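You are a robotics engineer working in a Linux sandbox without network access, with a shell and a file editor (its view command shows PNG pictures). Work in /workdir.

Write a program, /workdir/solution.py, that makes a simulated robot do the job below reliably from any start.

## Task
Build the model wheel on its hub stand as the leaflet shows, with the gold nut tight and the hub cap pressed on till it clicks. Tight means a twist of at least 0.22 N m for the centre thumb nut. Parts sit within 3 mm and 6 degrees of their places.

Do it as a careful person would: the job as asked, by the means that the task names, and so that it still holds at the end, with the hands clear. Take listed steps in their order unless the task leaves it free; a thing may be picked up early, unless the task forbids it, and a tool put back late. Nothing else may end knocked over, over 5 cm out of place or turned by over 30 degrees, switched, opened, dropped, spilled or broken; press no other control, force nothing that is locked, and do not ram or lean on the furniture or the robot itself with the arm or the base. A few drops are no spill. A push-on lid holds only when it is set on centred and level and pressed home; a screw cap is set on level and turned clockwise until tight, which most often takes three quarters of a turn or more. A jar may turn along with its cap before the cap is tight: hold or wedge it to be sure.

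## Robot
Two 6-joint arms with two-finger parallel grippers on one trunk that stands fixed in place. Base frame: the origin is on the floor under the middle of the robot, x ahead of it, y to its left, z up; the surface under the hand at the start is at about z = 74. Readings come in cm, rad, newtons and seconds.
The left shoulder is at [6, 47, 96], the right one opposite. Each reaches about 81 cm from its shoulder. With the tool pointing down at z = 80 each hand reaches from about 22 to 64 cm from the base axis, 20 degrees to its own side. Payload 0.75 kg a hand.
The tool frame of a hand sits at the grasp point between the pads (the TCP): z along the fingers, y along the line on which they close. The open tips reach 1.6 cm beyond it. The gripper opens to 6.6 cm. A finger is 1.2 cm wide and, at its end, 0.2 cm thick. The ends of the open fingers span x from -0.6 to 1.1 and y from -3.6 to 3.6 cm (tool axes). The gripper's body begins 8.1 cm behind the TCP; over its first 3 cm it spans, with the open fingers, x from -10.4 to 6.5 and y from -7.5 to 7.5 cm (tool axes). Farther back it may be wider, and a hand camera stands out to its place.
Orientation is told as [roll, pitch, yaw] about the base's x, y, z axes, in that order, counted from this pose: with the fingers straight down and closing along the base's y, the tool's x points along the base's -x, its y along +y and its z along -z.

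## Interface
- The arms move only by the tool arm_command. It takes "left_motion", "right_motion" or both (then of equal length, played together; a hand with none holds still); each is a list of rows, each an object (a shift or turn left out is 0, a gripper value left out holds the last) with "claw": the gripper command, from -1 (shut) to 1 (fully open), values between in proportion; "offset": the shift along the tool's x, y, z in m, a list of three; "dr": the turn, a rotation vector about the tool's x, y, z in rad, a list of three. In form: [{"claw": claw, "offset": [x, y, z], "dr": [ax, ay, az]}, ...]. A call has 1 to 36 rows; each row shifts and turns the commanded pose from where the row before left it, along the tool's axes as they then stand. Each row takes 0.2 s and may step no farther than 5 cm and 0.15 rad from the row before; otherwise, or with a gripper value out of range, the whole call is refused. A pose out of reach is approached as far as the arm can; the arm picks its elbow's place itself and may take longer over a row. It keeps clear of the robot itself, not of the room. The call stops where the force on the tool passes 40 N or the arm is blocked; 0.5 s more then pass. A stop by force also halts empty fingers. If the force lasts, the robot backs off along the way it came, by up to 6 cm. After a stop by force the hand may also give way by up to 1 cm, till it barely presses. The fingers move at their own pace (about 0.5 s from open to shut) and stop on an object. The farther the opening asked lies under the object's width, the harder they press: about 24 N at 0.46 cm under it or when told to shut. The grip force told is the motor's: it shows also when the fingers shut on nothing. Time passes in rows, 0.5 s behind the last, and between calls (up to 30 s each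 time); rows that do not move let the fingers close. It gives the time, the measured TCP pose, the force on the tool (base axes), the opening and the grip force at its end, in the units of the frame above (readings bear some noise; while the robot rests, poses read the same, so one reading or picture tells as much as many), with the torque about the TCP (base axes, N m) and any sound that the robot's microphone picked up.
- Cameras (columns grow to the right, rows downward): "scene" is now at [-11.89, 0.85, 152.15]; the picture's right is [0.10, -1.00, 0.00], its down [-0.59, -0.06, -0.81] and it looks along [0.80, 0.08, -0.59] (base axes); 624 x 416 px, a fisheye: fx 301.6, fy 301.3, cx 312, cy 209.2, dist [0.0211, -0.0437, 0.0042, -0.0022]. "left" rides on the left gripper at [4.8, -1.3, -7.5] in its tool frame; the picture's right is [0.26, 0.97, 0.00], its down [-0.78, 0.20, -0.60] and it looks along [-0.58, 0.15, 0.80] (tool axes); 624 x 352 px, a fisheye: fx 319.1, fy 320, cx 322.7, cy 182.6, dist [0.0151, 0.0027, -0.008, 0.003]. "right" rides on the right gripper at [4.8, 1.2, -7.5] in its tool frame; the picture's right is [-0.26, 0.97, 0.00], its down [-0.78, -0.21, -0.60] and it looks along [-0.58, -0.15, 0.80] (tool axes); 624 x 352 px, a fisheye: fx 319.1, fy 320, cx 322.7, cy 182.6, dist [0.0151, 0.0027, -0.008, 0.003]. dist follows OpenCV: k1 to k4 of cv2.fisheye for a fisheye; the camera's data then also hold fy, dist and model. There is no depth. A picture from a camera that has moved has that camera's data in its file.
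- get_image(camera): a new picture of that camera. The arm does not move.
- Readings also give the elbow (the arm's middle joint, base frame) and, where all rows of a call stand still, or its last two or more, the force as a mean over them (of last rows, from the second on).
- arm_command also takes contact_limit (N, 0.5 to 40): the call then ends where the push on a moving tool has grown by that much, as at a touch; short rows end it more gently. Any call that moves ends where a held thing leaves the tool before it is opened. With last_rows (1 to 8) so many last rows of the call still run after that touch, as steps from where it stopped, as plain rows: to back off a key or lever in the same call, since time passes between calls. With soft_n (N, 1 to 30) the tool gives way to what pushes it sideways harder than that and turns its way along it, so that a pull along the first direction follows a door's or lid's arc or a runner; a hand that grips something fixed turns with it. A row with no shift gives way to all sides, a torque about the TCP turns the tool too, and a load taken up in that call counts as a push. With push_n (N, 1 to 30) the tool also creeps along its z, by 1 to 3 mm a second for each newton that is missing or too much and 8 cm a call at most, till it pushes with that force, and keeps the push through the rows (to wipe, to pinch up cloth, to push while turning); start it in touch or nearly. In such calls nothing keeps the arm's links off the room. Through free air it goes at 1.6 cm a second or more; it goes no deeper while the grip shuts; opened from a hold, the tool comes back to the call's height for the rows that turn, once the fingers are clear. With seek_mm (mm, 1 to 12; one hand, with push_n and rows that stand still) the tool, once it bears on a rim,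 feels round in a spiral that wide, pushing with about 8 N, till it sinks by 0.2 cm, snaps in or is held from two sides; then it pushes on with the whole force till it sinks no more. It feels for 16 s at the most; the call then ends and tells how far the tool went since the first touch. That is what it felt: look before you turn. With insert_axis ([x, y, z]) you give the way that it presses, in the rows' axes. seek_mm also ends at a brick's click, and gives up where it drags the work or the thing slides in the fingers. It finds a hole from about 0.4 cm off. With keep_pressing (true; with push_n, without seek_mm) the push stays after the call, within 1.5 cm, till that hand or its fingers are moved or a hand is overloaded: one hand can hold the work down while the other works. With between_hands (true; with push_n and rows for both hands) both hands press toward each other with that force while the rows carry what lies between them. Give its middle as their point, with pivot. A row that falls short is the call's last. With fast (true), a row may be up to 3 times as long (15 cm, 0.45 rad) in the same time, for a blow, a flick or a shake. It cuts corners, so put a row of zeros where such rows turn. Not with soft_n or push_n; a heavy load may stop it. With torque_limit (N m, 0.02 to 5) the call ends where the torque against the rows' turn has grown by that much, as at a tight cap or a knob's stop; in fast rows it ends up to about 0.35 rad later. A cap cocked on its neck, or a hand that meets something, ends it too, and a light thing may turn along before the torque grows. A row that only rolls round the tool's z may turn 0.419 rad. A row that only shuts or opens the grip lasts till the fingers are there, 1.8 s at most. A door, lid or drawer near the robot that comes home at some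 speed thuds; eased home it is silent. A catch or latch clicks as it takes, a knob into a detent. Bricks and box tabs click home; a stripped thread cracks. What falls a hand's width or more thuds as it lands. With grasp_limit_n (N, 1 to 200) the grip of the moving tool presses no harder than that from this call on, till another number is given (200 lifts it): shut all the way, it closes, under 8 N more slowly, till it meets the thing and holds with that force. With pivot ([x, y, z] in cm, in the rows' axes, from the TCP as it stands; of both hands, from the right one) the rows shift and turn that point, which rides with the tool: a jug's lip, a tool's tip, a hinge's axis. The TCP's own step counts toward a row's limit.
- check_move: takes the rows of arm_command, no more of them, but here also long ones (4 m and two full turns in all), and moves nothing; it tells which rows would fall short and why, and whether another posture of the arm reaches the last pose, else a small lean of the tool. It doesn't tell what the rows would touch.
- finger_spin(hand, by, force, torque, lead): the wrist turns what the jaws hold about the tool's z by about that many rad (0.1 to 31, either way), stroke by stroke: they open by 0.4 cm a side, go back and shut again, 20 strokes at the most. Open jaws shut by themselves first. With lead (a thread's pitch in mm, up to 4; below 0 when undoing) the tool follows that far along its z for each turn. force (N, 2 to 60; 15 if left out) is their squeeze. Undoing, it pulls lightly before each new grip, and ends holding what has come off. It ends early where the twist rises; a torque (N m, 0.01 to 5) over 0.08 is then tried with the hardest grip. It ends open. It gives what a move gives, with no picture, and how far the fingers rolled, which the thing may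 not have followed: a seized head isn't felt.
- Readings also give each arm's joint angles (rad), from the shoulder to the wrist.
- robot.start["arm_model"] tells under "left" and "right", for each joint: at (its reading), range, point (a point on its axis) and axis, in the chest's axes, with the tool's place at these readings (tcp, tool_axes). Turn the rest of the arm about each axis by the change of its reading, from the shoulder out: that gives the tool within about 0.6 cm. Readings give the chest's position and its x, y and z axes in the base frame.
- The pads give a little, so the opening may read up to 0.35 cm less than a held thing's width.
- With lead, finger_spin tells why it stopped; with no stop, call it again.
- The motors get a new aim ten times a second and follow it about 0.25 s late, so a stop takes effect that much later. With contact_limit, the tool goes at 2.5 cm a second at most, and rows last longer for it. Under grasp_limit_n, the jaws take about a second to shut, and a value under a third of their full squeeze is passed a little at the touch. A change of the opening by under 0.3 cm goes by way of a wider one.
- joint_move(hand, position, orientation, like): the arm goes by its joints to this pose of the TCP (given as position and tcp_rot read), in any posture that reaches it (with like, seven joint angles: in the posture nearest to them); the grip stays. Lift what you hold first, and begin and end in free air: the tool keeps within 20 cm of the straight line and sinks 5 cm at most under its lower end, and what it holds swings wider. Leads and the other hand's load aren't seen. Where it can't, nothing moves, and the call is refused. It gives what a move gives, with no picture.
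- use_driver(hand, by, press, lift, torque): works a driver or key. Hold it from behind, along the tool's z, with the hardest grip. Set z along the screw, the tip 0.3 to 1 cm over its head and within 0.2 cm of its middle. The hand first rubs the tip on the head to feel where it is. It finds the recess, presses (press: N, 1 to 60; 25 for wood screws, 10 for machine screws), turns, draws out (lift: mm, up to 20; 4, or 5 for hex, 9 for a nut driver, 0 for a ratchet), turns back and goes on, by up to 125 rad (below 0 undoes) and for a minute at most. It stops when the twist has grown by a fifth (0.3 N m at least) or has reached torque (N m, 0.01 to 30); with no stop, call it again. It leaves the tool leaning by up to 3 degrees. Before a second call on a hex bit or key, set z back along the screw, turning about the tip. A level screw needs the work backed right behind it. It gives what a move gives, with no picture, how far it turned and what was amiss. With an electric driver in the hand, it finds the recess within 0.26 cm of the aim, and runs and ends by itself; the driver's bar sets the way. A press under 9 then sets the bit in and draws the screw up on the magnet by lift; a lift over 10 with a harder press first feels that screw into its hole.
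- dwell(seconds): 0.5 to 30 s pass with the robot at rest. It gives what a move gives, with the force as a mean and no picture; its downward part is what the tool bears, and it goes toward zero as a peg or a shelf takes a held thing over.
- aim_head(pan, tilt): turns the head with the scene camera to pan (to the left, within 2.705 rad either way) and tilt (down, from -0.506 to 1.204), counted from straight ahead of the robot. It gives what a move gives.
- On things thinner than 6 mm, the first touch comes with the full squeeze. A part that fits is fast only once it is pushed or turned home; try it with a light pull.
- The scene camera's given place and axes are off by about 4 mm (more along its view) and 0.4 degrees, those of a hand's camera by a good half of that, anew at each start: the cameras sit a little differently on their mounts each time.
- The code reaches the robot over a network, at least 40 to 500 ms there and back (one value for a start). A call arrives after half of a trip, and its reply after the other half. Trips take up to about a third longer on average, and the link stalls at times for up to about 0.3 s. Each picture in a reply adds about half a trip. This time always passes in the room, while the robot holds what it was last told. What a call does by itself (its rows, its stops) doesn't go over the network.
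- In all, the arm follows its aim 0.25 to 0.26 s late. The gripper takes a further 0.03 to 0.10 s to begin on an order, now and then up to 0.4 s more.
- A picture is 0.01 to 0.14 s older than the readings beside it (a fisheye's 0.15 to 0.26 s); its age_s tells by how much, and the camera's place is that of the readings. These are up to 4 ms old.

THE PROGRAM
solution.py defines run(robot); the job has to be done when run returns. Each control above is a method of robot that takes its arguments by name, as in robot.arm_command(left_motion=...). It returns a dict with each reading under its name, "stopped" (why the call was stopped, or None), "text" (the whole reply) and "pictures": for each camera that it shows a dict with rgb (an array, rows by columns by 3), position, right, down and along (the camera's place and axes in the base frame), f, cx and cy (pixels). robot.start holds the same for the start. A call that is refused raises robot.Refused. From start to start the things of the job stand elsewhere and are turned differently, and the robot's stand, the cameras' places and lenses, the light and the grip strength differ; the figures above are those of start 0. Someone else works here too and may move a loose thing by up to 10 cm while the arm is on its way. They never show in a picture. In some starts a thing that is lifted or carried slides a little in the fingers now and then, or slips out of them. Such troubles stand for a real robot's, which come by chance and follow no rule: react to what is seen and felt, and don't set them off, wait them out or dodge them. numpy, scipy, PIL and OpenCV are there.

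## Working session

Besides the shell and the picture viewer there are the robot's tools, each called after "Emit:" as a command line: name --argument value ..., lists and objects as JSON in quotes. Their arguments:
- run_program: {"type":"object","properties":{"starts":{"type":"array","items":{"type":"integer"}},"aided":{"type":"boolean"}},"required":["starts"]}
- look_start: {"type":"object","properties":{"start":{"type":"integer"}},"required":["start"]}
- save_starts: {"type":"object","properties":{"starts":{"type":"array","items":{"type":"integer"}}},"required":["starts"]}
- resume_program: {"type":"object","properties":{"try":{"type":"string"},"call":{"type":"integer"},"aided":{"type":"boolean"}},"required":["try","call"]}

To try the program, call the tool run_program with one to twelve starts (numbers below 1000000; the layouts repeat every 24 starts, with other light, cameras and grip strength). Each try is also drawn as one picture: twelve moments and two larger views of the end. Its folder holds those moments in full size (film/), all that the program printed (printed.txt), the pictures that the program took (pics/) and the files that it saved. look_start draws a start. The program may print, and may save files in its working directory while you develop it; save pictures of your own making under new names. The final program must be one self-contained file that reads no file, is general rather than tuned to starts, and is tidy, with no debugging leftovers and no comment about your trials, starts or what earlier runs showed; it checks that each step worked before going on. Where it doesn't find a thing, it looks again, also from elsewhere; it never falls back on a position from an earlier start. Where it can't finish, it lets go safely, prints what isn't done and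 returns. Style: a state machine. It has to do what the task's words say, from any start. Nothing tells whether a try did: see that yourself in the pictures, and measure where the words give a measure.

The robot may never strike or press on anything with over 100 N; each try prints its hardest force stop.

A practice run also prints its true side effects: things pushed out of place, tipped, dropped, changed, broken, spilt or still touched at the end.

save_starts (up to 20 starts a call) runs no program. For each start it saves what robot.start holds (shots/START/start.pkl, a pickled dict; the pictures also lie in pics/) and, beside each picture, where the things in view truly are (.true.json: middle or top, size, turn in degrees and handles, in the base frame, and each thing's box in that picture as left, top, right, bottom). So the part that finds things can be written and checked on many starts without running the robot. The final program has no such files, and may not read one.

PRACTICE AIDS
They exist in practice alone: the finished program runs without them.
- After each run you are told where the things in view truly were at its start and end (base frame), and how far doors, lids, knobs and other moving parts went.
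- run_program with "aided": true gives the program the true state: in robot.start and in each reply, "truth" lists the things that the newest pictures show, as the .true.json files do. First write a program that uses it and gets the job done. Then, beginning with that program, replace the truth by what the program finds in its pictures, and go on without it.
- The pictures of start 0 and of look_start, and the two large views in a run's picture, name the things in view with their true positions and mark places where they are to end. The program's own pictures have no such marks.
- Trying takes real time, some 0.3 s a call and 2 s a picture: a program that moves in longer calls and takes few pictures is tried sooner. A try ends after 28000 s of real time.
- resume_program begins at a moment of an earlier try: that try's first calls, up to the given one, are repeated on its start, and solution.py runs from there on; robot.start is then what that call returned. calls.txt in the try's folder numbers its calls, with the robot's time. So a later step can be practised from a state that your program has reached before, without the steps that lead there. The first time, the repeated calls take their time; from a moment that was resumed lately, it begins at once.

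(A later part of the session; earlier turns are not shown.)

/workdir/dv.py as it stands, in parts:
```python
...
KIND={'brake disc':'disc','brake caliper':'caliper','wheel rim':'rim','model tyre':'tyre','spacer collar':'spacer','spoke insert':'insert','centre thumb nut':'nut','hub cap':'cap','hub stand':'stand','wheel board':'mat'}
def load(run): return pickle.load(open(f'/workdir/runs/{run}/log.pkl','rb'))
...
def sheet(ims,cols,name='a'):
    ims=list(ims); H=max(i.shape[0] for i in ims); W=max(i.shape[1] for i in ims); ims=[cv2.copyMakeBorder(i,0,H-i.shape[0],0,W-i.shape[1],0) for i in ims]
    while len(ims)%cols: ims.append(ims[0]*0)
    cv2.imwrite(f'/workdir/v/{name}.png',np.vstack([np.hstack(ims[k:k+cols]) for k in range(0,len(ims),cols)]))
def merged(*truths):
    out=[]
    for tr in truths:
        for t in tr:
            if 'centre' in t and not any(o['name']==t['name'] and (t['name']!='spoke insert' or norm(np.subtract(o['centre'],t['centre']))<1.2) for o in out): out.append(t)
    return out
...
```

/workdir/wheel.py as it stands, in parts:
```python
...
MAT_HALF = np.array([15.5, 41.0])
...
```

```bash
cd /workdir && cat src/d_plan.py src/e_arm.py
```

```text
# ------------------------------------------------------------------------------------------- planning

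MAX_OPENING = 6.6
PAD = np.array([0.42, 0.0, 1.1])
HOVER = 3.5
ANY_TURN = np.radians(np.arange(0, 360, 15))

# Where each part sits on the stand, the turns about the axle that it may have there,
# and how far above its seat it first meets something that it has to fit.
Seat = namedtuple("Seat", "place turns entry")
SEATS = dict(
    disc=Seat(shift(z=2.13), ANY_TURN, 2.95),
    caliper=Seat(shift(4.95, 0, 1.12), [TAB_ANGLE], 1.05),
    rim=Seat(shift(z=1.7), FIFTH * np.arange(5), 1.7),
    tyre=Seat(shift(z=2.03), ANY_TURN, 3.3),
    spacer=Seat(shift(z=5.13), ANY_TURN, 3.3),
    nut=Seat(shift(z=6.0), ANY_TURN, 2.4),
    insert=Seat(shift(5.06, 0, 4.05), FIFTH * (np.arange(5) + 0.5), 1.3),
    cap=Seat(shift(z=7.27), ANY_TURN, 1.15))
# The fingers don't fit between tyre and rim, so the tyre is let go this far above its seat.
LET_GO = dict.fromkeys(SEATS, 0.0) | dict(tyre=1.4)


class Grasps:
    """The ways to pinch one kind of part: tool poses in the part's frame, with widths and costs."""

    def __init__(self, *pinches):
        pitches = np.radians(np.arange(-180, 180, 7.5))
        tools, widths, costs = [], [], []
        for frames, width, heights, cost in pinches:
            for frame in frames:
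                for rank, height in enumerate(heights):
                    for flip in (0, PI):
                        tools.append(frame @ shift(z=height) @ rz(flip) @ ry(pitches) @ FINGERS_DOWN @ shift(*-PAD))
                        widths += [width] * len(pitches)
                        costs.append(cost + 0.15 * rank + 0.6 * np.minimum(pitches ** 2, 1.5))
        self.tools, self.widths, self.costs = np.concatenate(tools), np.array(widths), np.concatenate(costs)


ACROSS = rz(ANY_TURN[:12])
BETWEEN_SPOKES = rz((FIFTH * (np.arange(5)[:, None] + [0.3, 0.5, 0.7])).ravel())
GRASPS = dict(
    disc=Grasps((ACROSS, 4.76, (1.1, 1.3), 0)),
    caliper=Grasps(([shift(0.55)], 2.78, (1.3, 1.7, 0.9), 0), ([rz(PI / 2)], 2.47, (2.0,), 2)),
    rim=Grasps((BETWEEN_SPOKES @ shift(6.8) @ rz(PI / 2), 0.3, (1.8, 2.4), 0)),
    tyre=Grasps((rz(ANY_TURN) @ shift(8.17) @ rz(PI / 2), 2.05, (2.45, 2.65), 0)),
    spacer=Grasps((ACROSS, 3.64, (0.52, 0.7), 0)),
    nut=Grasps((ACROSS, 3.48, (0.6, 0.85), 0)),
    insert=Grasps(([shift(0.15)], 0.6, (1.38, 1.6), 0), ([rz(PI / 2)], 2.85, (0.55, 0.3), 2)),
    cap=Grasps((ACROSS, 2.5, (0.62, 0.85, 0.4), 0)))

Plan = namedtuple("Plan", "cost hand grasp width opening target on_stand")


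def gaps(world, tools, points, without=()):
    """How far points that ride on each of the tool poses stay from the table and what stands on it."""
    points = apply(tools, points).astype(np.float32)
    gap = points[..., 2] - TABLE_Z
    if world.leaflet is not None:
        gap = np.minimum(gap, LEAFLET.distance(apply(inverse(world.leaflet), points)))
    for name, body in world.bodies.items():
        T = world.pose(name)
        corners = apply(T, body.shape.corners)
        near = np.all((points > corners.min(0) - 3) & (points < corners.max(0) + 3), -1)
        if name not in without and near.any():
            doubt = 0 if body.sure else 0.3
            gap[near] = np.minimum(gap[near], body.shape.distance(apply(inverse(T), points[near])) - doubt)
    return gap


def crowding(world, tools, opening, without=(), steps=(0, 0.8, 1.8)):
    """A cost for the hand's nearness to things as it comes in along its fingers; infinite where it would touch."""
    points = hand_points(opening)
    margins = 0.04 + 0.06 * (FINGERTIP[2] - points[:, 2])
    cost = np.zeros(len(tools))
    for back in steps:
        open_ = np.isfinite(cost)
        if open_.any():
            slack = gaps(world, tools[open_] @ shift(z=-back), points, without) - margins
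            cost[open_] += np.where(slack.min(1) < 0, np.inf, 0.5 * np.sum(np.maximum(0.4 - slack, 0) ** 2, 1))
    return cost


def effort(world, hand, tools, rise=2.0):
    """The strain of reaching tool poses, of backing away from them, and of standing higher."""
    variants = (tools, tools @ shift(z=-HOVER), shift(z=rise) @ tools)
    joints = [world.postures(hand, T) for T in variants]
    smooth = np.all([abs(q - joints[0]).max(-1) < 1.0 for q in joints], 0)
    return np.where(smooth, np.max([strain(q) for q in joints], 0), np.inf)


def by_width(costs, widths, limit, judge):
    """Adds judge(indices, width) to the lowest costs, and rules the others out."""
    chosen = np.argsort(costs)[:limit]
    chosen = chosen[np.isfinite(costs[chosen])]
    result = np.full(len(costs), np.inf)
    for width in np.unique(widths[chosen]):
        i = chosen[widths[chosen] == width]
        result[i] = costs[i] + judge(i, width)
    return result


class Planner:
    """Finds the best way to get one part onto the stand, if need be by way of a free spot on the mat."""

    def __init__(self, world, name, turns):
        self.world, self.name, self.kind = world, name, world.bodies[name].kind
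        self.grasps, self.seat = GRASPS[self.kind], SEATS[self.kind]
        self.targets = rz(np.array(turns)) @ self.seat.place
        self.fits = {hand: self.fitting(hand) for hand in HANDS}

    def fitting(self, hand):
        """For each grasp, the cost of fitting the part with it, and the best of its seats."""
        grasps, count = self.grasps, len(self.targets)
        usable = np.nonzero(grasps.tools[:, 2, 2] < -0.3)[0]
        tools = (self.world.pose("stand") @ shift(z=LET_GO[self.kind]) @ self.targets)[None] @ grasps.tools[usable, None]
        tools = tools.reshape(-1, 4, 4)
        _, first, copy = np.unique(tools.reshape(-1, 16).round(2) + 0.0, axis=0, return_index=True, return_inverse=True)
        tools, widths = tools[first], np.repeat(grasps.widths[usable], count)[first]
        rise = AXLE_TOP + 1 - self.seat.place[2, 3] if self.kind != "insert" else 3.0
        costs = by_width(effort(self.world, hand, tools, rise), widths, 700,
                         lambda i, width: crowding(self.world, tools[i], width + 0.7, [self.name]))
        table = np.full((len(grasps.tools), count), np.inf)
        table[usable] = costs[copy.ravel()].reshape(-1, count)
        return table.min(1), table.argmin(1)

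    def picking(self, hand, extra):
        """For each grasp, the cost of taking the part where it lies plus extra, and the opening to come with."""
        grasps, tools = self.grasps, self.world.pose(self.name) @ self.grasps.tools
        costs = np.where(tools[:, 2, 2] < -0.45, effort(self.world, hand, tools) + grasps.costs + extra, np.inf)
        costs += 0.5 * tools[:, 2, 1] ** 2
        openings = np.minimum(grasps.widths + np.array([[1.8], [0.9]]), MAX_OPENING)
        options = np.array([by_width(costs + 0.5 * k, row, 400, lambda i, width: crowding(self.world, tools[i], width))
                            for k, row in enumerate(openings)])
        return options.min(0), openings[options.argmin(0), np.arange(len(costs))]

    def plan(self, cost, hand, i, opening, target, on_stand):
        return Plan(cost, hand, self.grasps.tools[i], self.grasps.widths[i], opening, target, on_stand)

    def direct(self, hand):
        fit, seat = self.fits[hand]
        costs, openings = self.picking(hand, fit)
        i = costs.argmin()
        return self.plan(costs[i], hand, i, openings[i], self.targets[seat[i]], True)

    def spots(self):
        """Upright poses on free parts of the mat, and what it would cost to go on from each."""
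        world, shape = self.world, SHAPES[self.kind]
        reach = MAT_HALF - min(0.75 * shape.radius + 1, 8)
        grid = np.stack(np.meshgrid(*[np.linspace(-r, r, int(r / 1.5)) for r in reach], [MAT_Z - TABLE_Z]), -1)
        places = np.array([shift(*p) for p in apply(world.pose("mat"), grid.reshape(-1, 3))])
        ring = np.concatenate([at_height(polygon(shape.radius * r, 20), 1.0) for r in (0.1, 0.55, 1)])
        room = np.minimum(gaps(world, places, ring, ["mat", self.name]).min(1), 2.2)
        order = np.argsort(norm(places[:, :2, 3] - [30, 0]) - 8 * room)
        places = places[order[room[order] > 0.6][:24]]
        spots = (places[:, None] @ rz(ANY_TURN[::2])).reshape(-1, 4, 4)
        onward = np.full(len(spots), np.inf)
        for hand in HANDS:
            costs = self.fits[hand][0] + self.grasps.costs
            good = np.nonzero(np.isfinite(costs) & (self.grasps.tools[:, 2, 2] < -0.78))[0]
            good = good[np.argsort(costs[good])[:120]]
            if len(good):
                onward = np.minimum(onward, (effort(world, hand, spots[:, None] @ self.grasps.tools[good]) + costs[good]).min(1))
        return spots, onward

    def indirect(self, hand, spots, onward):
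        """Sets the part down as near to upright as the hand can, where the next grasp is a good one."""
        grasps, shape = self.grasps, SHAPES[self.kind]
        now = angle_between(self.world.pose(self.name)[:3, 2], UP)
        pitches = angle_between(grasps.tools[:, :3, 2], -UP)
        costs, openings = self.picking(hand, 3 * np.maximum(pitches - 0.65, 0))
        best = Plan(np.inf, *[None] * 6)
        for i in np.argsort(costs)[:40]:
            if costs[i] + onward.min(initial=np.inf) >= best.cost:
                break
            G = grasps.tools[i]
            side = np.sign(np.cross(G[:3, 2], -UP) @ G[:3, 1]) or 1.0
            leans = [0.0] + [lean for lean in pitches[i] - np.array([0.9, 0.78, 0.66]) if 0 < lean < now - 0.5]
            for lean in leans:
                tipped = twisted(np.r_[G[:3, 1] * side * lean, 0, 0, 0])
                tipped[:3, 3] = -apply(tipped, shape.middle)
                tipped[2, 3] -= apply(tipped, shape.corners)[:, 2].min()
                tools = spots @ tipped @ G
                total = by_width(costs[i] + onward + 4 * lean + effort(self.world, hand, tools), np.zeros(len(spots)), 12,
                                 lambda k, _: crowding(self.world, tools[k], grasps.widths[i] + 0.7, [self.name]))
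                if total.min() < best.cost:
                    best = self.plan(total.min(), hand, i, openings[i], spots[total.argmin()] @ tipped, False)
        return best._replace(cost=best.cost + 2.0)

    def best(self):
        plans = [self.direct(hand) for hand in HANDS]
        if min(plan.cost for plan in plans) > 3.0:
            spots = self.spots()
            plans += [self.indirect(hand, *spots) for hand in HANDS]
        return min(plans, key=lambda plan: plan.cost)


def viewpoint(world, hand, point, distance, earlier=(), without=()):
    """A tool pose whose camera sees the point between the open fingers, unlike from earlier eyes, and its cost."""
    eye = world.mount(hand)[:3, 3]
    turns = (rz(ANY_TURN)[:, None] @ ry(np.radians([-60, -45, -30, -15, 0, 15, 30, 45]))).reshape(-1, 4, 4)
    turns = np.concatenate([turns @ FINGERS_DOWN, turns[:, :, :] @ rz(PI / 2) @ FINGERS_DOWN, turns @ rz(-PI / 2) @ FINGERS_DOWN])
    ranges = distance + np.array([0, 5, 10])
    tools = np.concatenate([shift(*point) @ turns @ shift(*-(eye + r * unit(FINGERTIP - eye))) for r in ranges])
    joints, eyes = world.postures(hand, tools), apply(tools, eye[None])[:, 0]
    costs = strain(joints) + 0.25 * norm(joints - world.joints[hand]) + np.repeat([0, 0.6, 1.4], len(turns))
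    costs += 3 * np.maximum(angle_between(eyes - point, UP) - 0.55, 0) ** 2 + 0.5 * (1 + tools[:, 2, 2])
    for other in earlier:
        costs += 6 * np.maximum(0.55 - angle_between(eyes - point, other - point), 0)

    def judge(i, _):
        blocked = np.zeros(len(i))
        for name in set(world.bodies) - {"mat", *without}:
            back = inverse(world.pose(name))
            blocked += world.bodies[name].shape.hides(apply(back, point), apply(back, eyes[i]))
        return 2 * blocked + np.where(gaps(world, tools[i], hand_points(MAX_OPENING)).min(1) < 2.5, np.inf, 0)

    costs = by_width(costs, np.zeros(len(costs)), 150, judge)
    return tools[costs.argmin()], costs.min()
# ----------------------------------------------------------------------------------------------- arms

class Trouble(Exception):
    """A step didn't go as planned."""


def friction(q):
    """By how much each joint's command leads its reading: the middle of that range, and its half width."""
    s = np.sin(q[1])
    middle = np.array([0, 4.7 - 20.8 * s, 14.9 * s - 7.6, 0, 6.2 - 13.9 * s, 0])
    return middle / 1000, np.array([3, 8 + 9.5 * abs(s), 5.6, 1.5, 1.5, 1.5]) / 1000


def ease(share):
    share = np.clip(share, 0, 1)
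    return share * share * (3 - 2 * share)


class Arm:
    """Moves one hand along paths of joint readings, leading each joint by its friction."""

    def __init__(self, robot, world, hand):
        self.robot, self.world, self.hand = robot, world, hand
        self.reply = robot.start
        self.forget()

    @property
    def joints(self):
        return self.world.joints[self.hand]

    @property
    def tool(self):
        return self.world.tool(self.hand)

    @property
    def opening(self):
        return self.world.openings[self.hand]

    @property
    def load(self):
        return next((name for name, body in self.world.bodies.items() if body.parent == self.hand), None)

    def forget(self):
        self.slip = np.zeros(6)
        self.aim = self.joints + friction(self.joints)[0]

    def send(self, rows, **options):
        for first in range(0, len(rows), 36):
            self.reply = self.robot.arm_command(**{self.hand + "_motion": rows[first:first + 36]}, **options)
            self.world.read(self.reply)
            if self.reply["stopped"] or "out of reach" in self.reply["text"]:
                self.forget()
                raise Trouble(f"the {self.hand} arm stopped: {self.reply['stopped'] or 'out of reach'}")

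    def paced(self, path, speed):
        """Points of a path, one for each row, that start and end gently."""
        tools = forward(self.hand, path)
        turns = Rotation.from_matrix(np.swapaxes(tools[:-1, :3, :3], 1, 2) @ tools[1:, :3, :3]).magnitude()
        lengths = np.r_[0, np.cumsum(np.maximum(norm(np.diff(tools[:, :3, 3], axis=0)) / (0.2 * speed), turns / 0.135) + 1e-9)]
        count = int(np.ceil(lengths[-1] + 2.0))
        rates = np.minimum(1, np.minimum(np.arange(1, count + 1) / 2, np.arange(count, 0, -1) / 2.5))
        marks = np.cumsum(rates) / rates.sum() * lengths[-1]
        return np.stack([np.interp(marks, lengths, column) for column in path.T], 1)

    def follow(self, points, opening=None, touching=False, **options):
        """Commands one row for each point. In free air, what is left of the error mends the believed command."""
        rows, last = [], self.joints
        for q in points:
            self.slip = np.clip(self.slip + (q - last) / 0.0015, -1, 1)
            middle, band = friction(q)
            aim, last = q + middle + band * self.slip, q
            A, B = forward(self.hand, self.aim), forward(self.hand, aim)
            step = twist_of(inverse(A) @ B)
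            parts = int(max(norm(step[:3]) / 0.148, norm(step[3:]) / 4.9)) + 1
            for k in range(parts):
                part = twist_of(inverse(blend(A, B, k / parts)) @ blend(A, B, (k + 1) / parts))
                rows.append(dict(offset=(part[3:] / 100).tolist(), dr=part[:3].tolist()))
            self.aim = aim
        if opening is not None:
            rows[0]["claw"] = float(np.clip(2 * opening / MAX_OPENING - 1, -1, 1))
        self.send(rows + [{}], **options)
        if not touching:
            middle, band = friction(self.joints)
            self.slip = np.where(abs(self.slip) == 1, self.slip, np.clip((self.aim - self.joints - middle) / band, -1, 1))
            self.aim = self.joints + middle + band * self.slip

    def straight(self, start, T):
        """The path of readings that takes the tool from the readings start straight to the true pose T."""
        A, B = forward(self.hand, start), forward(self.hand, self.world.readings_for(self.hand, T))
        path = joints_for(self.hand, np.array([blend(A, B, share) for share in np.linspace(0, 1, 13)]))
        if path[:, 2].min() < 0.15 or abs(np.diff(path, axis=0)).max() > 0.5:
            raise Trouble(f"the {self.hand} arm can't reach there")
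        return path

    def line(self, T, speed=6.0, **options):
        self.follow(self.paced(self.straight(self.joints, T), speed), **options)

    def travel(self, T, opening=None, leave=None):
        """Goes to the true pose T, first straight to leave, then in as low an arch as keeps clear of everything."""
        world, load = self.world, self.load
        first = self.joints[None] if leave is None else self.straight(self.joints, leave)
        start, end = first[-1], world.readings_for(self.hand, T)
        points = hand_points(max(self.opening, opening or 0))
        if load:
            points = np.r_[points, apply(world.bodies[load].local, world.bodies[load].shape.probes)]
        shares = np.linspace(0, 1, 41)[:, None]
        best = None
        for rise, tuck in ((0, 0), (0.05, 0), (0.1, 0), (0.17, 0), (0.12, 0.3), (0.27, 0), (0.22, 0.5), (0.4, 0.3), (0.3, 0.9)):
            onward = shares if rise == 0 else ease((shares - 0.05) / 0.9)
            arch = np.minimum(1, 4.5 * np.minimum(shares, 1 - shares)) * [0, -rise - tuck / 2, tuck, 0, rise - tuck / 2, 0]
            path = start + onward * (end - start) + arch
            path[:, 4] = np.clip(path[:, 4], min(0.35, start[4], end[4]), 2.1)
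            tools = np.array([world.tool(self.hand, q) for q in path[::2]])
            gap = gaps(world, tools, points, [load]).min(1)
            away = [norm(apply(tools, points) - apply(tools[k], points)).max(1) for k in (0, -1)]
            wanted = np.minimum(2.5, np.minimum(gap[0] - 0.3 + 0.1 * away[0], gap[-1] - 0.3 + 0.1 * away[1]))
            slack = np.min(gap - wanted)
            if best is None or slack > best[0]:
                best = slack, path, gap.min() - min(gap[0], gap[-1], 0.6)
            if slack >= 0:
                break
        if best[2] < -0.3:
            raise Trouble(f"no free way for the {self.hand} arm")
        self.follow(self.paced(np.r_[first[:-1], best[1]], 16.0 if load else 21.0), opening)

    def grip(self, opening, **options):
        self.send([dict(claw=float(np.clip(2 * opening / MAX_OPENING - 1, -1, 1)))], **options)

    def relax(self):
        """Takes the push out of a hand that touches something."""
        self.slip = np.zeros(6)
        self.follow([self.joints], touching=True)
```

```bash
cd /workdir && cat x1.py dv.py devlog.py solution.py
```

```text
# physics exploration with truth-initialised bodies
from dv import *
from devlog import Logged
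import traceback
ROUND=('disc','tyre','spacer','nut','cap')
PARK={h:shift(33,s*47,108)@FINGERS_DOWN for h,s in (('left',1),('right',-1))}
class X:
    def __init__(s,robot):
        s.rb=robot; s.w=World(robot.start); s.arms={h:Arm(robot,s.w,h) for h in HANDS}; s.free=list(SEATS['insert'].turns); s.f=open('dev.txt','w'); s.active=None
    def p(s,*a): print('%d %.0f'%(len(s.rb.log)-1,s.rb.t),*a,file=s.f,flush=True)
    def look(s,c):
        r=s.rb.get_image(camera=c); v=s.w.view(c,r['pictures'][c]); s.w.track(v); s.truth=r['truth']
        s.rb.notes.append((len(s.rb.log)-1,c,v.pose,v.white,v.covered.astype(bool).tobytes()[:0],s.w.tool(c) if c in HANDS else None,s.w.openings.get(c),{n:(b.kind,s.w.pose(n),b.seen,b.shown) for n,b in s.w.bodies.items()}))
        return v
    def terr(s,name):
        k=s.w.bodies[name].kind; m=s.w.middle(name)
        c=[t for t in s.truth if KIND.get(t['name'])==k]
        if not c: return 'no truth'
        t=min(c,key=lambda t:norm(np.array(t['centre'])-m)); T=s.w.pose(name)
        return 'est-true %s true %s tilt %s/%.0f yaw %s/%.0f seen %.2f shown %.2f'%(m-t['centre'],np.array(t['centre']),t['tilt'],np.degrees(angle_between(T[:3,2],UP)),t['yaw'],np.degrees(np.arctan2(T[1,0],T[0,0])),s.w.bodies[name].seen,s.w.bodies[name].shown)
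    def use(s,h):
        if s.active not in (None,h): s.arms[s.active].travel(PARK[s.active],6.6)
        s.active=h; return s.arms[h]
    def survey(s):
        w=s.w
        for h in HANDS: s.arms[h].travel(PARK[h],6.6)
        s.rb.aim_head(pan=0,tilt=0.9)
        r=s.rb.get_image(camera='scene'); TP=truth_poses(merged(r['truth'],s.rb.start['truth']))
        s.tilted=set()
        for name,(kind,T,tilt) in TP.items():
            w.put(name,kind,T,sigmas([.003,.003,1e-4 if kind in ROUND else .03],[.3,.3,.02])).sure=kind in('mat','stand')
            if tilt: s.tilted.add(name); w.loosen(name,sigmas([.2,.2,0],.2))
        w.leaflet=shift(w.pose('mat')[0,3]+15.5+8,w.pose('mat')[1,3],74)
        w.track(w.view('scene',r['pictures']['scene']))
    def inspect(s,name):
        w=s.w; pt=w.middle(name); d=18+SHAPES[w.bodies[name].kind].radius
        o={h:viewpoint(w,h,pt,d,without=[name]) for h in HANDS}; h=min(o,key=lambda h:o[h][1]+0.02*norm(pt-SHOULDER[h]))
        s.use(h).travel(o[h][0],6.6); v=s.look(h); s.p('inspect',name,h,s.terr(name))
        if name in s.tilted or w.bodies[name].kind in('insert','caliper'):
            s.arms[h].travel(viewpoint(w,h,pt,d,[v.eye],[name])[0]); s.look(h)
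    def resync(s,name):
        b=s.w.bodies[name]; s.w.track
        if b.seen<0.45:
            r=s.rb.get_image(camera='scene'); TP=truth_poses(r['truth']); others=[s.w.middle(n) for n in s.w.bodies if n!=name and s.w.bodies[n].kind==b.kind]
            c=[T for k,T,t in TP.values() if k==b.kind and all(norm(apply(T,b.shape.middle)-o)>1.5 for o in others)]
            if c and norm(c[0][:3,3]-s.w.pose(name)[:3,3])>0.6:
                s.p('moved',name); s.w.put(name,b.kind,c[0],sigmas([.003,.003,1e-4 if b.kind in ROUND else .03],[.2,.2,.02])); return True
    def pick(s,name,plan):
        w=s.w; arm=s.use(plan.hand); b=w.bodies[name]
        arm.travel(w.pose(name)@plan.grasp@shift(z=-HOVER),6.6); s.look(plan.hand); s.p(' hover',s.terr(name))
        if s.resync(name): return False
        arm.line(w.pose(name)@plan.grasp@shift(z=-1.5),opening=plan.opening)
        arm.line(w.pose(name)@plan.grasp,3)
        e=twist_of(inverse(w.pose(name)@plan.grasp)@arm.tool)
        arm.grip(0); s.p(' grip err',np.degrees(e[:3]),e[3:],'w',arm.opening,arm.reply[plan.hand+'_finger_force'])
        if abs(arm.opening-plan.width+0.15)>0.45: raise Trouble('width')
        local=inverse(arm.tool)@w.pose(name); P=local@plan.grasp; pad=apply(P,PAD)
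        local=shift(y=-pad[1])@turned_about(pad,aligning(P[:3,1],[0,1,0]),local)
        w.put(name,b.kind,local,sigmas([.04,.04,1e-4 if b.kind in ROUND else .03],.12),plan.hand).sure=True
        return True
    def carry(s,name,T): return T@inverse(s.w.bodies[name].local)
    def off(s,name,plan):
        D=inverse(s.w.pose('stand'))@s.w.pose(name); return D[:3,3]-plan.target[:3,3], np.degrees(twist_of(inverse(plan.target)@D)[:3])
    def at(s,name,plan,h,dxy=(0,0)): return s.carry(name,s.w.pose('stand')@shift(*dxy,h)@plan.target)
    def state(s,name,plan,tag):
        a=s.arms[plan.hand]; d,r=s.off(name,plan); s.p('  ',tag,'at',d,r,'F',a.reply[plan.hand+'_force'],a.reply[plan.hand+'_wrist_torque'],'w',a.opening,[l for l in a.reply['text'].split('\n') if 'sound' in l.lower() or 'hear' in l.lower()]); return d[2]
    def fit(s,name,plan):
        w=s.w; arm=s.arms[plan.hand]; h=plan.hand; kind=w.bodies[name].kind; seat=SEATS[kind]
        up=shift(z=2.0)@arm.tool
        if not plan.on_stand:
            arm.travel(s.carry(name,shift(z=1.5)@plan.target),leave=up); s.look(h); s.p(' over spot',s.terr(name))
            arm.line(s.carry(name,shift(z=-0.1)@plan.target),3,touching=True); arm.relax(); w.attach(name,None); w.loosen(name,sigmas([.02,.02,0 if kind in ROUND else .03],.1))
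            arm.grip(plan.width+.9); arm.line(arm.tool@shift(z=-HOVER)); s.look(h); s.p(' set down',s.terr(name)); return False
        high=max(seat.entry+1.2,AXLE_TOP+1-seat.place[2,3] if kind in('disc','rim') else 0)
        arm.travel(s.at(name,plan,high),leave=up); s.look(h); s.p(' high',s.terr(name)); s.state(name,plan,'high')
        if high>seat.entry+2: arm.line(s.at(name,plan,seat.entry+1.2)); s.look(h); s.p(' low',s.terr(name))
        arm.line(s.at(name,plan,seat.entry+0.5),3); s.look(h); s.p(' entry',s.terr(name)); z=s.state(name,plan,'entry')
        goal=seat.entry+0.5; end=LET_GO[kind] if LET_GO[kind] else -0.5; sought=0
        while goal>end+0.01:
            goal=max(goal-0.45,end); arm.line(s.at(name,plan,goal),2,touching=True); z=s.state(name,plan,'goal %.2f'%goal)
            if z-goal>0.45:
                s.look(h); s.p('   stuck',s.terr(name))
                if z>0.35 and sought<1 and kind!='nut':
                    sought+=1; arm.relax()
                    r=s.rb.arm_command(**{h+'_motion':[{}]*3},push_n=20 if kind=='cap' else 8,seek_mm=3,insert_axis=list(arm.tool[:3,:3].T@-UP)); w.read(r); arm.reply=r; arm.forget()
                    s.p('   seek',r['stopped'],r['text'].split('\n')[0][:300]); goal=z=s.state(name,plan,'sought')
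                else: break
        if kind=='nut': s.screw(name,plan)
        if kind=='cap':
            r=s.rb.arm_command(**{h+'_motion':[{}]*12},push_n=20,insert_axis=list(arm.tool[:3,:3].T@-UP)); w.read(r); arm.reply=r; arm.forget(); s.p(r['text'][:200]); s.state(name,plan,'pushed')
        arm.relax(); s.state(name,plan,'relaxed'); w.attach(name,'stand'); w.loosen(name,sigmas([.02,.02,0 if kind in ROUND else .02],[.1,.1,.15])); w.loosen('stand',sigmas([0,0,.005],[.03,.03,0]))
        arm.grip(plan.width+0.7)
        if kind=='tyre': w.put(name,kind,plan.target,sigmas([.05,.05,1e-4],[.1,.1,.5]),'stand')
        arm.line(arm.tool@shift(z=-HOVER)); arm.travel(viewpoint(w,h,w.middle(name),17+SHAPES[kind].radius,without=[name])[0],6.6); s.look(h); s.p(' done',s.terr(name),s.off(name,plan),'| stand',s.terr('stand'))
        return True
    def screw(s,name,plan):
        w=s.w; arm=s.arms[plan.hand]; h=plan.hand; total=0
        for stroke in range(14):
            axis=w.pose('stand'); T0=arm.tool
            def about(a,T): return axis@rz(a)@inverse(axis)@T
            angles=np.arange(0,5.5,.05)
            def span(sign):
                T=about(sign*angles,T0); q=joints_for(h,T); ok=np.isfinite(strain(q))&np.r_[True,abs(np.diff(q,axis=0)).max(1)<.5]; ok[:3]=True
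                return angles[np.argmin(np.r_[ok,False])-1]
            if stroke:
                a=span(1); arm.follow(arm.paced(np.array([w.readings_for(h,about(x,shift(z=.05)@T0)) for x in np.linspace(0,a,40)]),20)); 
                G=inverse(w.pose(name))@arm.tool
                arm.line(shift(*(w.pose('stand')[:3,3]-apply(arm.tool,inverse(plan.grasp)[:3,3]))[:2],-.05)@arm.tool,2); arm.grip(0); w.attach(name,h); T0=arm.tool; s.p('   regrip',arm.opening)
            a=span(-1); z0=T0[2,3]; done=0
            while done<a-0.05:
                piece=min(1.2,a-done); T=arm.tool; zt=T[2,3]-0.25
                path=np.array([w.readings_for(h,shift(z=zt-T0[2,3])@about(-x,T0)) for x in np.linspace(done,done+piece,12)])
                try: arm.follow(arm.paced(path,15),touching=True,torque_limit=0.3)
                except Trouble as t:
                    s.p('   TORQUE',t,arm.reply['text'][:200].replace('\n','|')); s.state(name,plan,'stop'); s.look(h); s.p('   ',s.terr(name)); return
                done+=piece; total+=piece; s.state(name,plan,'turned %.1f'%total)
            s.look(h); s.p('   stroke',stroke,s.terr(name))
            arm.relax(); w.attach(name,'stand'); arm.grip(plan.width+1.0)
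        arm.grip(0); w.attach(name,h)
    def do(s,name):
        w=s.w; kind=w.bodies[name].kind
        s.inspect(name)
        if name in s.tilted: s.p('SKIP tilted',name); return
        for _ in range(4):
            t=time.process_time(); plan=Planner(w,name,s.free if kind=='insert' else SEATS[kind].turns).best()
            if not np.isfinite(plan.cost): s.p('NO PLAN',name); return
            T=w.pose(name)@plan.grasp
            s.p('plan',name,plan.hand,'cost %.2f'%plan.cost,plan.on_stand,'open',plan.opening,'tilt %.0f'%np.degrees(angle_between(T[:3,2],-UP)),'q',joints_for(plan.hand,T),'cpu %.1f'%(time.process_time()-t))
            if s.pick(name,plan) and s.fit(name,plan):
                if kind=='insert': s.free=[a for a in s.free if abs(wrap(a-np.arctan2(plan.target[1,3],plan.target[0,3])))>.1]
                return
    def run(s):
        s.survey()
        for name in ['disc','caliper','rim','tyre','spacer','nut']+[n for n in s.w.bodies if n.startswith('insert')]+['cap']: s.do(name)
        s.arms[s.active].travel(PARK[s.active]); s.look('scene')
def run(robot):
    rb=Logged(robot); x=X(rb)
    try: x.run()
    except Exception as e: x.p(traceback.format_exc()); print('failed',e)
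    rb.save()
import os
os.environ.setdefault('OPENBLAS_NUM_THREADS','1')
import pickle, time, sys
from wheel import *
np.set_printoptions(precision=2,suppress=True,linewidth=200)
KIND={'brake disc':'disc','brake caliper':'caliper','wheel rim':'rim','model tyre':'tyre','spacer collar':'spacer','spoke insert':'insert','centre thumb nut':'nut','hub cap':'cap','hub stand':'stand','wheel board':'mat'}
def load(run): return pickle.load(open(f'/workdir/runs/{run}/log.pkl','rb'))
def truth_poses(truth):
    out={};k=0
    for t in truth:
        if t['name'] not in KIND: continue
        kind=name=KIND[t['name']]
        if kind=='insert': name=f'insert{k}'; k+=1
        out[name]=(kind,shift(*t['centre'])@rz(np.radians(t['yaw']+(90 if kind=='mat' else 0)))@shift(z=-t['size'][2]/2),t['tilt'])
    return out
def overlay(view,solids,sc=2,flip=True,text=None):
    im=cv2.resize(view.image[:,:,::-1].astype(np.uint8),None,fx=sc,fy=sc,interpolation=cv2.INTER_CUBIC)
    c,_=cv2.findContours(cv2.resize(view.covered,None,fx=sc,fy=sc),cv2.RETR_LIST,cv2.CHAIN_APPROX_NONE); cv2.drawContours(im,c,-1,(255,0,255),1)
    for k,(sh,T) in enumerate(solids):
        m=Marks(view,sh,T,[s for j,s in enumerate(solids) if j!=k])
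        if not len(m): continue
        for p,s in zip((m.pixels+.5)*sc-.5,m.scan(3).support()): cv2.circle(im,(int(p[0]*16),int(p[1]*16)),12,(0,255,255) if s>0.4 else (0,0,255),-1,shift=4)
    if flip and view.camera!='scene': im=im[::-1,::-1].copy()
    if text: cv2.putText(im,text,(5,18),0,0.6,(0,255,255),2)
    return im
def sheet(ims,cols,name='a'):
    ims=list(ims); H=max(i.shape[0] for i in ims); W=max(i.shape[1] for i in ims); ims=[cv2.copyMakeBorder(i,0,H-i.shape[0],0,W-i.shape[1],0) for i in ims]
    while len(ims)%cols: ims.append(ims[0]*0)
    cv2.imwrite(f'/workdir/v/{name}.png',np.vstack([np.hstack(ims[k:k+cols]) for k in range(0,len(ims),cols)]))
def merged(*truths):
    out=[]
    for tr in truths:
        for t in tr:
            if 'centre' in t and not any(o['name']==t['name'] and (t['name']!='spoke insert' or norm(np.subtract(o['centre'],t['centre']))<1.2) for o in out): out.append(t)
    return out
def noted(run):
    L=load(run); out={}
    for i,c,P,white,_,tool,op,B in pickle.load(open(f'/workdir/runs/{run}/notes.pkl','rb')):
        v=View(c,L[i][2]['pictures'][c],white); v.pose=P
        if tool is not None: v.cover_fingers(tool,op)
        v.B=B; v.tool=tool; v.truth=L[i][2].get('truth'); out[i]=v
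    return out
def show(run,ids,sc=1.5,cols=2,marks=True,name='a'):
    V=noted(run); sheet([overlay(V[i],[(SHAPES[k],T) for k,T,_,_ in V[i].B.values()] if marks else [],sc,text=str(i)) for i in ids],cols,name)
def crop(v,solids,point,half=80,sc=3,text=None,gamma=0.7):
    img=v.image; v.image=np.clip((img/255)**gamma*255,0,255); vv=v.image; v.image=img
    im=cv2.resize(vv[:,:,::-1].astype(np.uint8),None,fx=sc,fy=sc,interpolation=cv2.INTER_CUBIC)
    for k,(sh,T) in enumerate(solids):
        m=Marks(v,sh,T,[s for j,s in enumerate(solids) if j!=k],spacing=5)
        if not len(m): continue
        for p,s in zip((m.pixels+.5)*sc-.5,m.scan(3).support()): cv2.circle(im,(int(p[0]*16),int(p[1]*16)),14,(0,255,0) if s>0.4 else (0,0,255),-1,shift=4)
    c=((v.pixels(point)+.5)*sc).astype(int); H=half*sc; im=cv2.copyMakeBorder(im,H,H,H,H,0); c=np.clip(c,0,v.size*sc); im=im[c[1]:c[1]+2*H,c[0]:c[0]+2*H]
    if v.camera!='scene': im=im[::-1,::-1].copy()
    if text: cv2.putText(im,text,(5,18),0,0.6,(0,255,255),2)
    return im
import pickle, numpy as np
class Logged:
    """wraps the robot, keeps every call"""
    def __init__(s,robot):
        s.rb=robot; s.start=robot.start; s.Refused=robot.Refused; s.log=[('start',{},robot.start)]; s.truth={}; s.t=0; s.notes=[]
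    def __getattr__(s,name):
        def call(**kw):
            r=getattr(s.rb,name)(**kw); s.log.append((name,kw,r)); s.t=r.get('time_s',s.t); return r
        return call
    def save(s): pickle.dump(s.log,open('log.pkl','wb')); pickle.dump(s.notes,open('notes.pkl','wb'))
import sys; sys.path.insert(0,'/workdir')
from x1 import run
```

View /workdir/v/a.png

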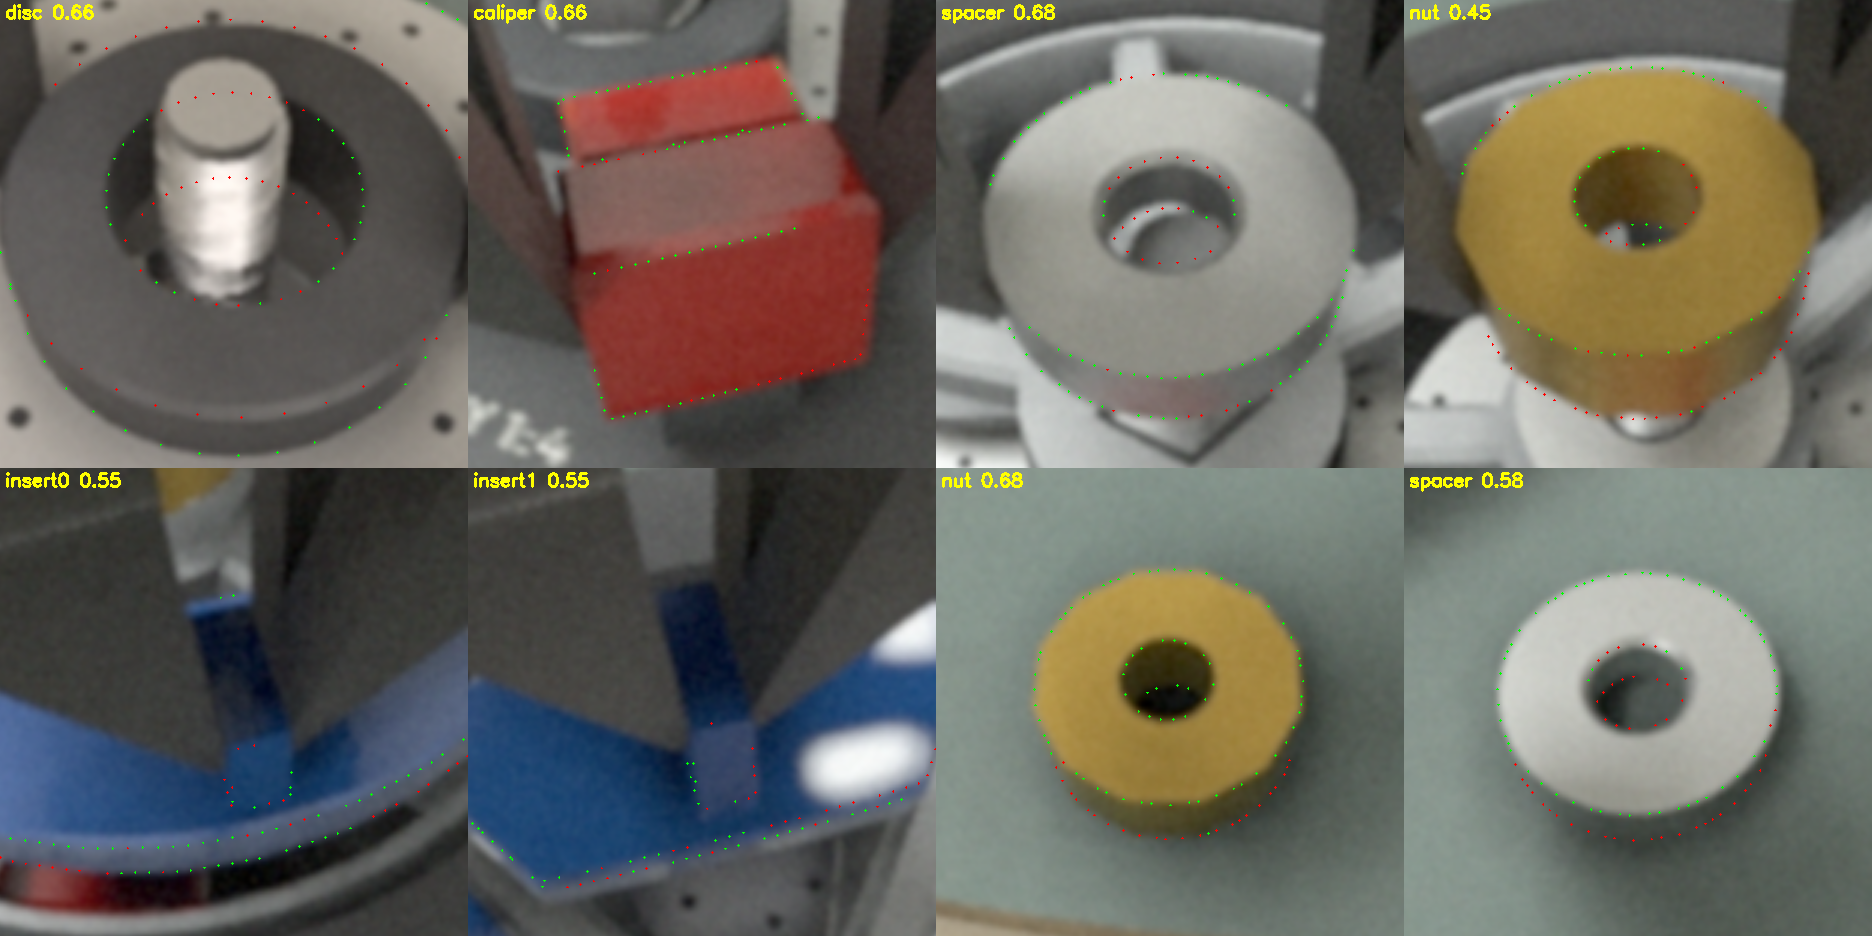

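```bash
cd /workdir && ls runs | tr '\n' ' '; ls shots | tr '\n' ' '; cat > u6.py <<'E'
from dv import *
import json,glob
for s in range(24):
    tr=[]
    for f in sorted(glob.glob(f'shots/{s}/pics/*.true.json')):
        j=json.load(open(f)); tr.append(j if isinstance(j,list) else j.get('things',j))
    m=merged(*tr)
    mat=[t for t in m if t['name']=='wheel board'][0]
    out=[]
    for t in m:
        if t['name'] in KIND and t['name']!='wheel board':
            d=np.abs(np.array(t['centre'][:2])-mat['centre'][:2])-MAT_HALF
            if t['tilt'] or d.max()>0: out.append('%s T%d (%.0f,%.0f) off%.1f'%(KIND[t['name']],t['tilt'],*t['centre'][:2],d.max()))
    print(s,'; '.join(out))
ims=[]
for s in range(24,36):
    L=load(f'008_start{s}'); p=L[4][2]['pictures']['scene']; ims.append(np.asarray(p['rgb'])[40:300,90:540,::-1])
sheet(ims,4)
E
python u6.py
```

```text
003_start1 004_start8 005_start8 006_start8 007_start10 007_start11 007_start7 007_start9 008_start24 008_start25 008_start26 008_start27 008_start28 008_start29 008_start30 008_start31 008_start32 008_start33 008_start34 008_start35 009_start18 009_start23 009_start8 0 1 10 11 12 13 14 15 16 17 18 19 2 20 21 22 23 3 4 5 6 7 8 9 0 spacer T42 (59,6) off0.3; insert T13 (30,-43) off2.5; insert T28 (27,-24) off0.8; insert T14 (35,-43) off2.2; nut T0 (64,18) off4.6
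1 insert T0 (31,-44) off3.0; insert T34 (27,-18) off1.3; cap T0 (62,12) off2.5
2 spacer T0 (63,5) off4.4; nut T0 (63,-9) off4.0
3 insert T0 (30,-24) off2.5; insert T0 (31,-35) off2.2
4 insert T0 (30,-17) off2.5; insert T32 (32,-34) off0.7
5 insert T29 (33,-42) off1.2; insert T0 (26,-30) off1.9; nut T0 (64,7) off5.2
6 spacer T0 (36,14) off2.4; insert T0 (35,-20) off3.2; insert T20 (38,-10) off0.5; insert T0 (47,-45) off4.3; insert T16 (57,-43) off2.1; nut T0 (71,-18) off1.9
7 insert T0 (31,-14) off2.1; insert T36 (32,-39) off1.2; nut T0 (30,6) off2.8
8 insert T0 (36,-43) off2.9
9 disc T13 (65,12) off0.8; insert T19 (32,-32) off1.0; insert T0 (30,-21) off3.2; nut T21 (31,-5) off1.7; cap T180 (29,1) off4.1
10 caliper T56 (31,15) off2.1; insert T0 (30,-15) off3.0; insert T0 (37,-50) off4.4
11 insert T17 (32,-27) off1.4; insert T127 (52,-48) off2.9; cap T0 (68,-21) off3.5
12 insert T0 (67,-11) off3.2; insert T0 (31,-14) off2.2; insert T0 (32,-47) off1.9
13 insert T0 (42,-44) off4.0; insert T36 (27,-25) off1.2; insert T18 (50,-42) off1.4; cap T0 (61,-10) off1.9
14 spacer T0 (64,6) off5.3; insert T25 (28,-32) off0.5; insert T0 (40,-43) off2.9
15 caliper T56 (61,8) off2.0; insert T20 (37,-42) off1.2
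16 insert T38 (38,-42) off1.1; insert T0 (26,-27) off2.0; nut T26 (60,-2) off1.2; cap T0 (62,5) off2.8
17 insert T35 (32,1) off1.2
18 caliper T0 (60,3) off1.5; insert T0 (43,-44) off3.8
19 disc T13 (65,10) off1.0; insert T0 (50,-48) off2.6; insert T23 (31,-42) off2.1; nut T34 (65,-7) off0.7
20 insert T19 (54,-47) off1.1; insert T0 (30,-29) off2.9; insert T0 (30,-15) off2.7; insert T0 (37,-49) off3.3
21 insert T0 (42,-44) off3.6; insert T0 (36,-37) off2.0; nut T0 (36,-1) off2.2
22 insert T0 (35,-48) off2.5; insert T0 (30,-20) off2.7
23 nut T0 (62,16) off3.5
```

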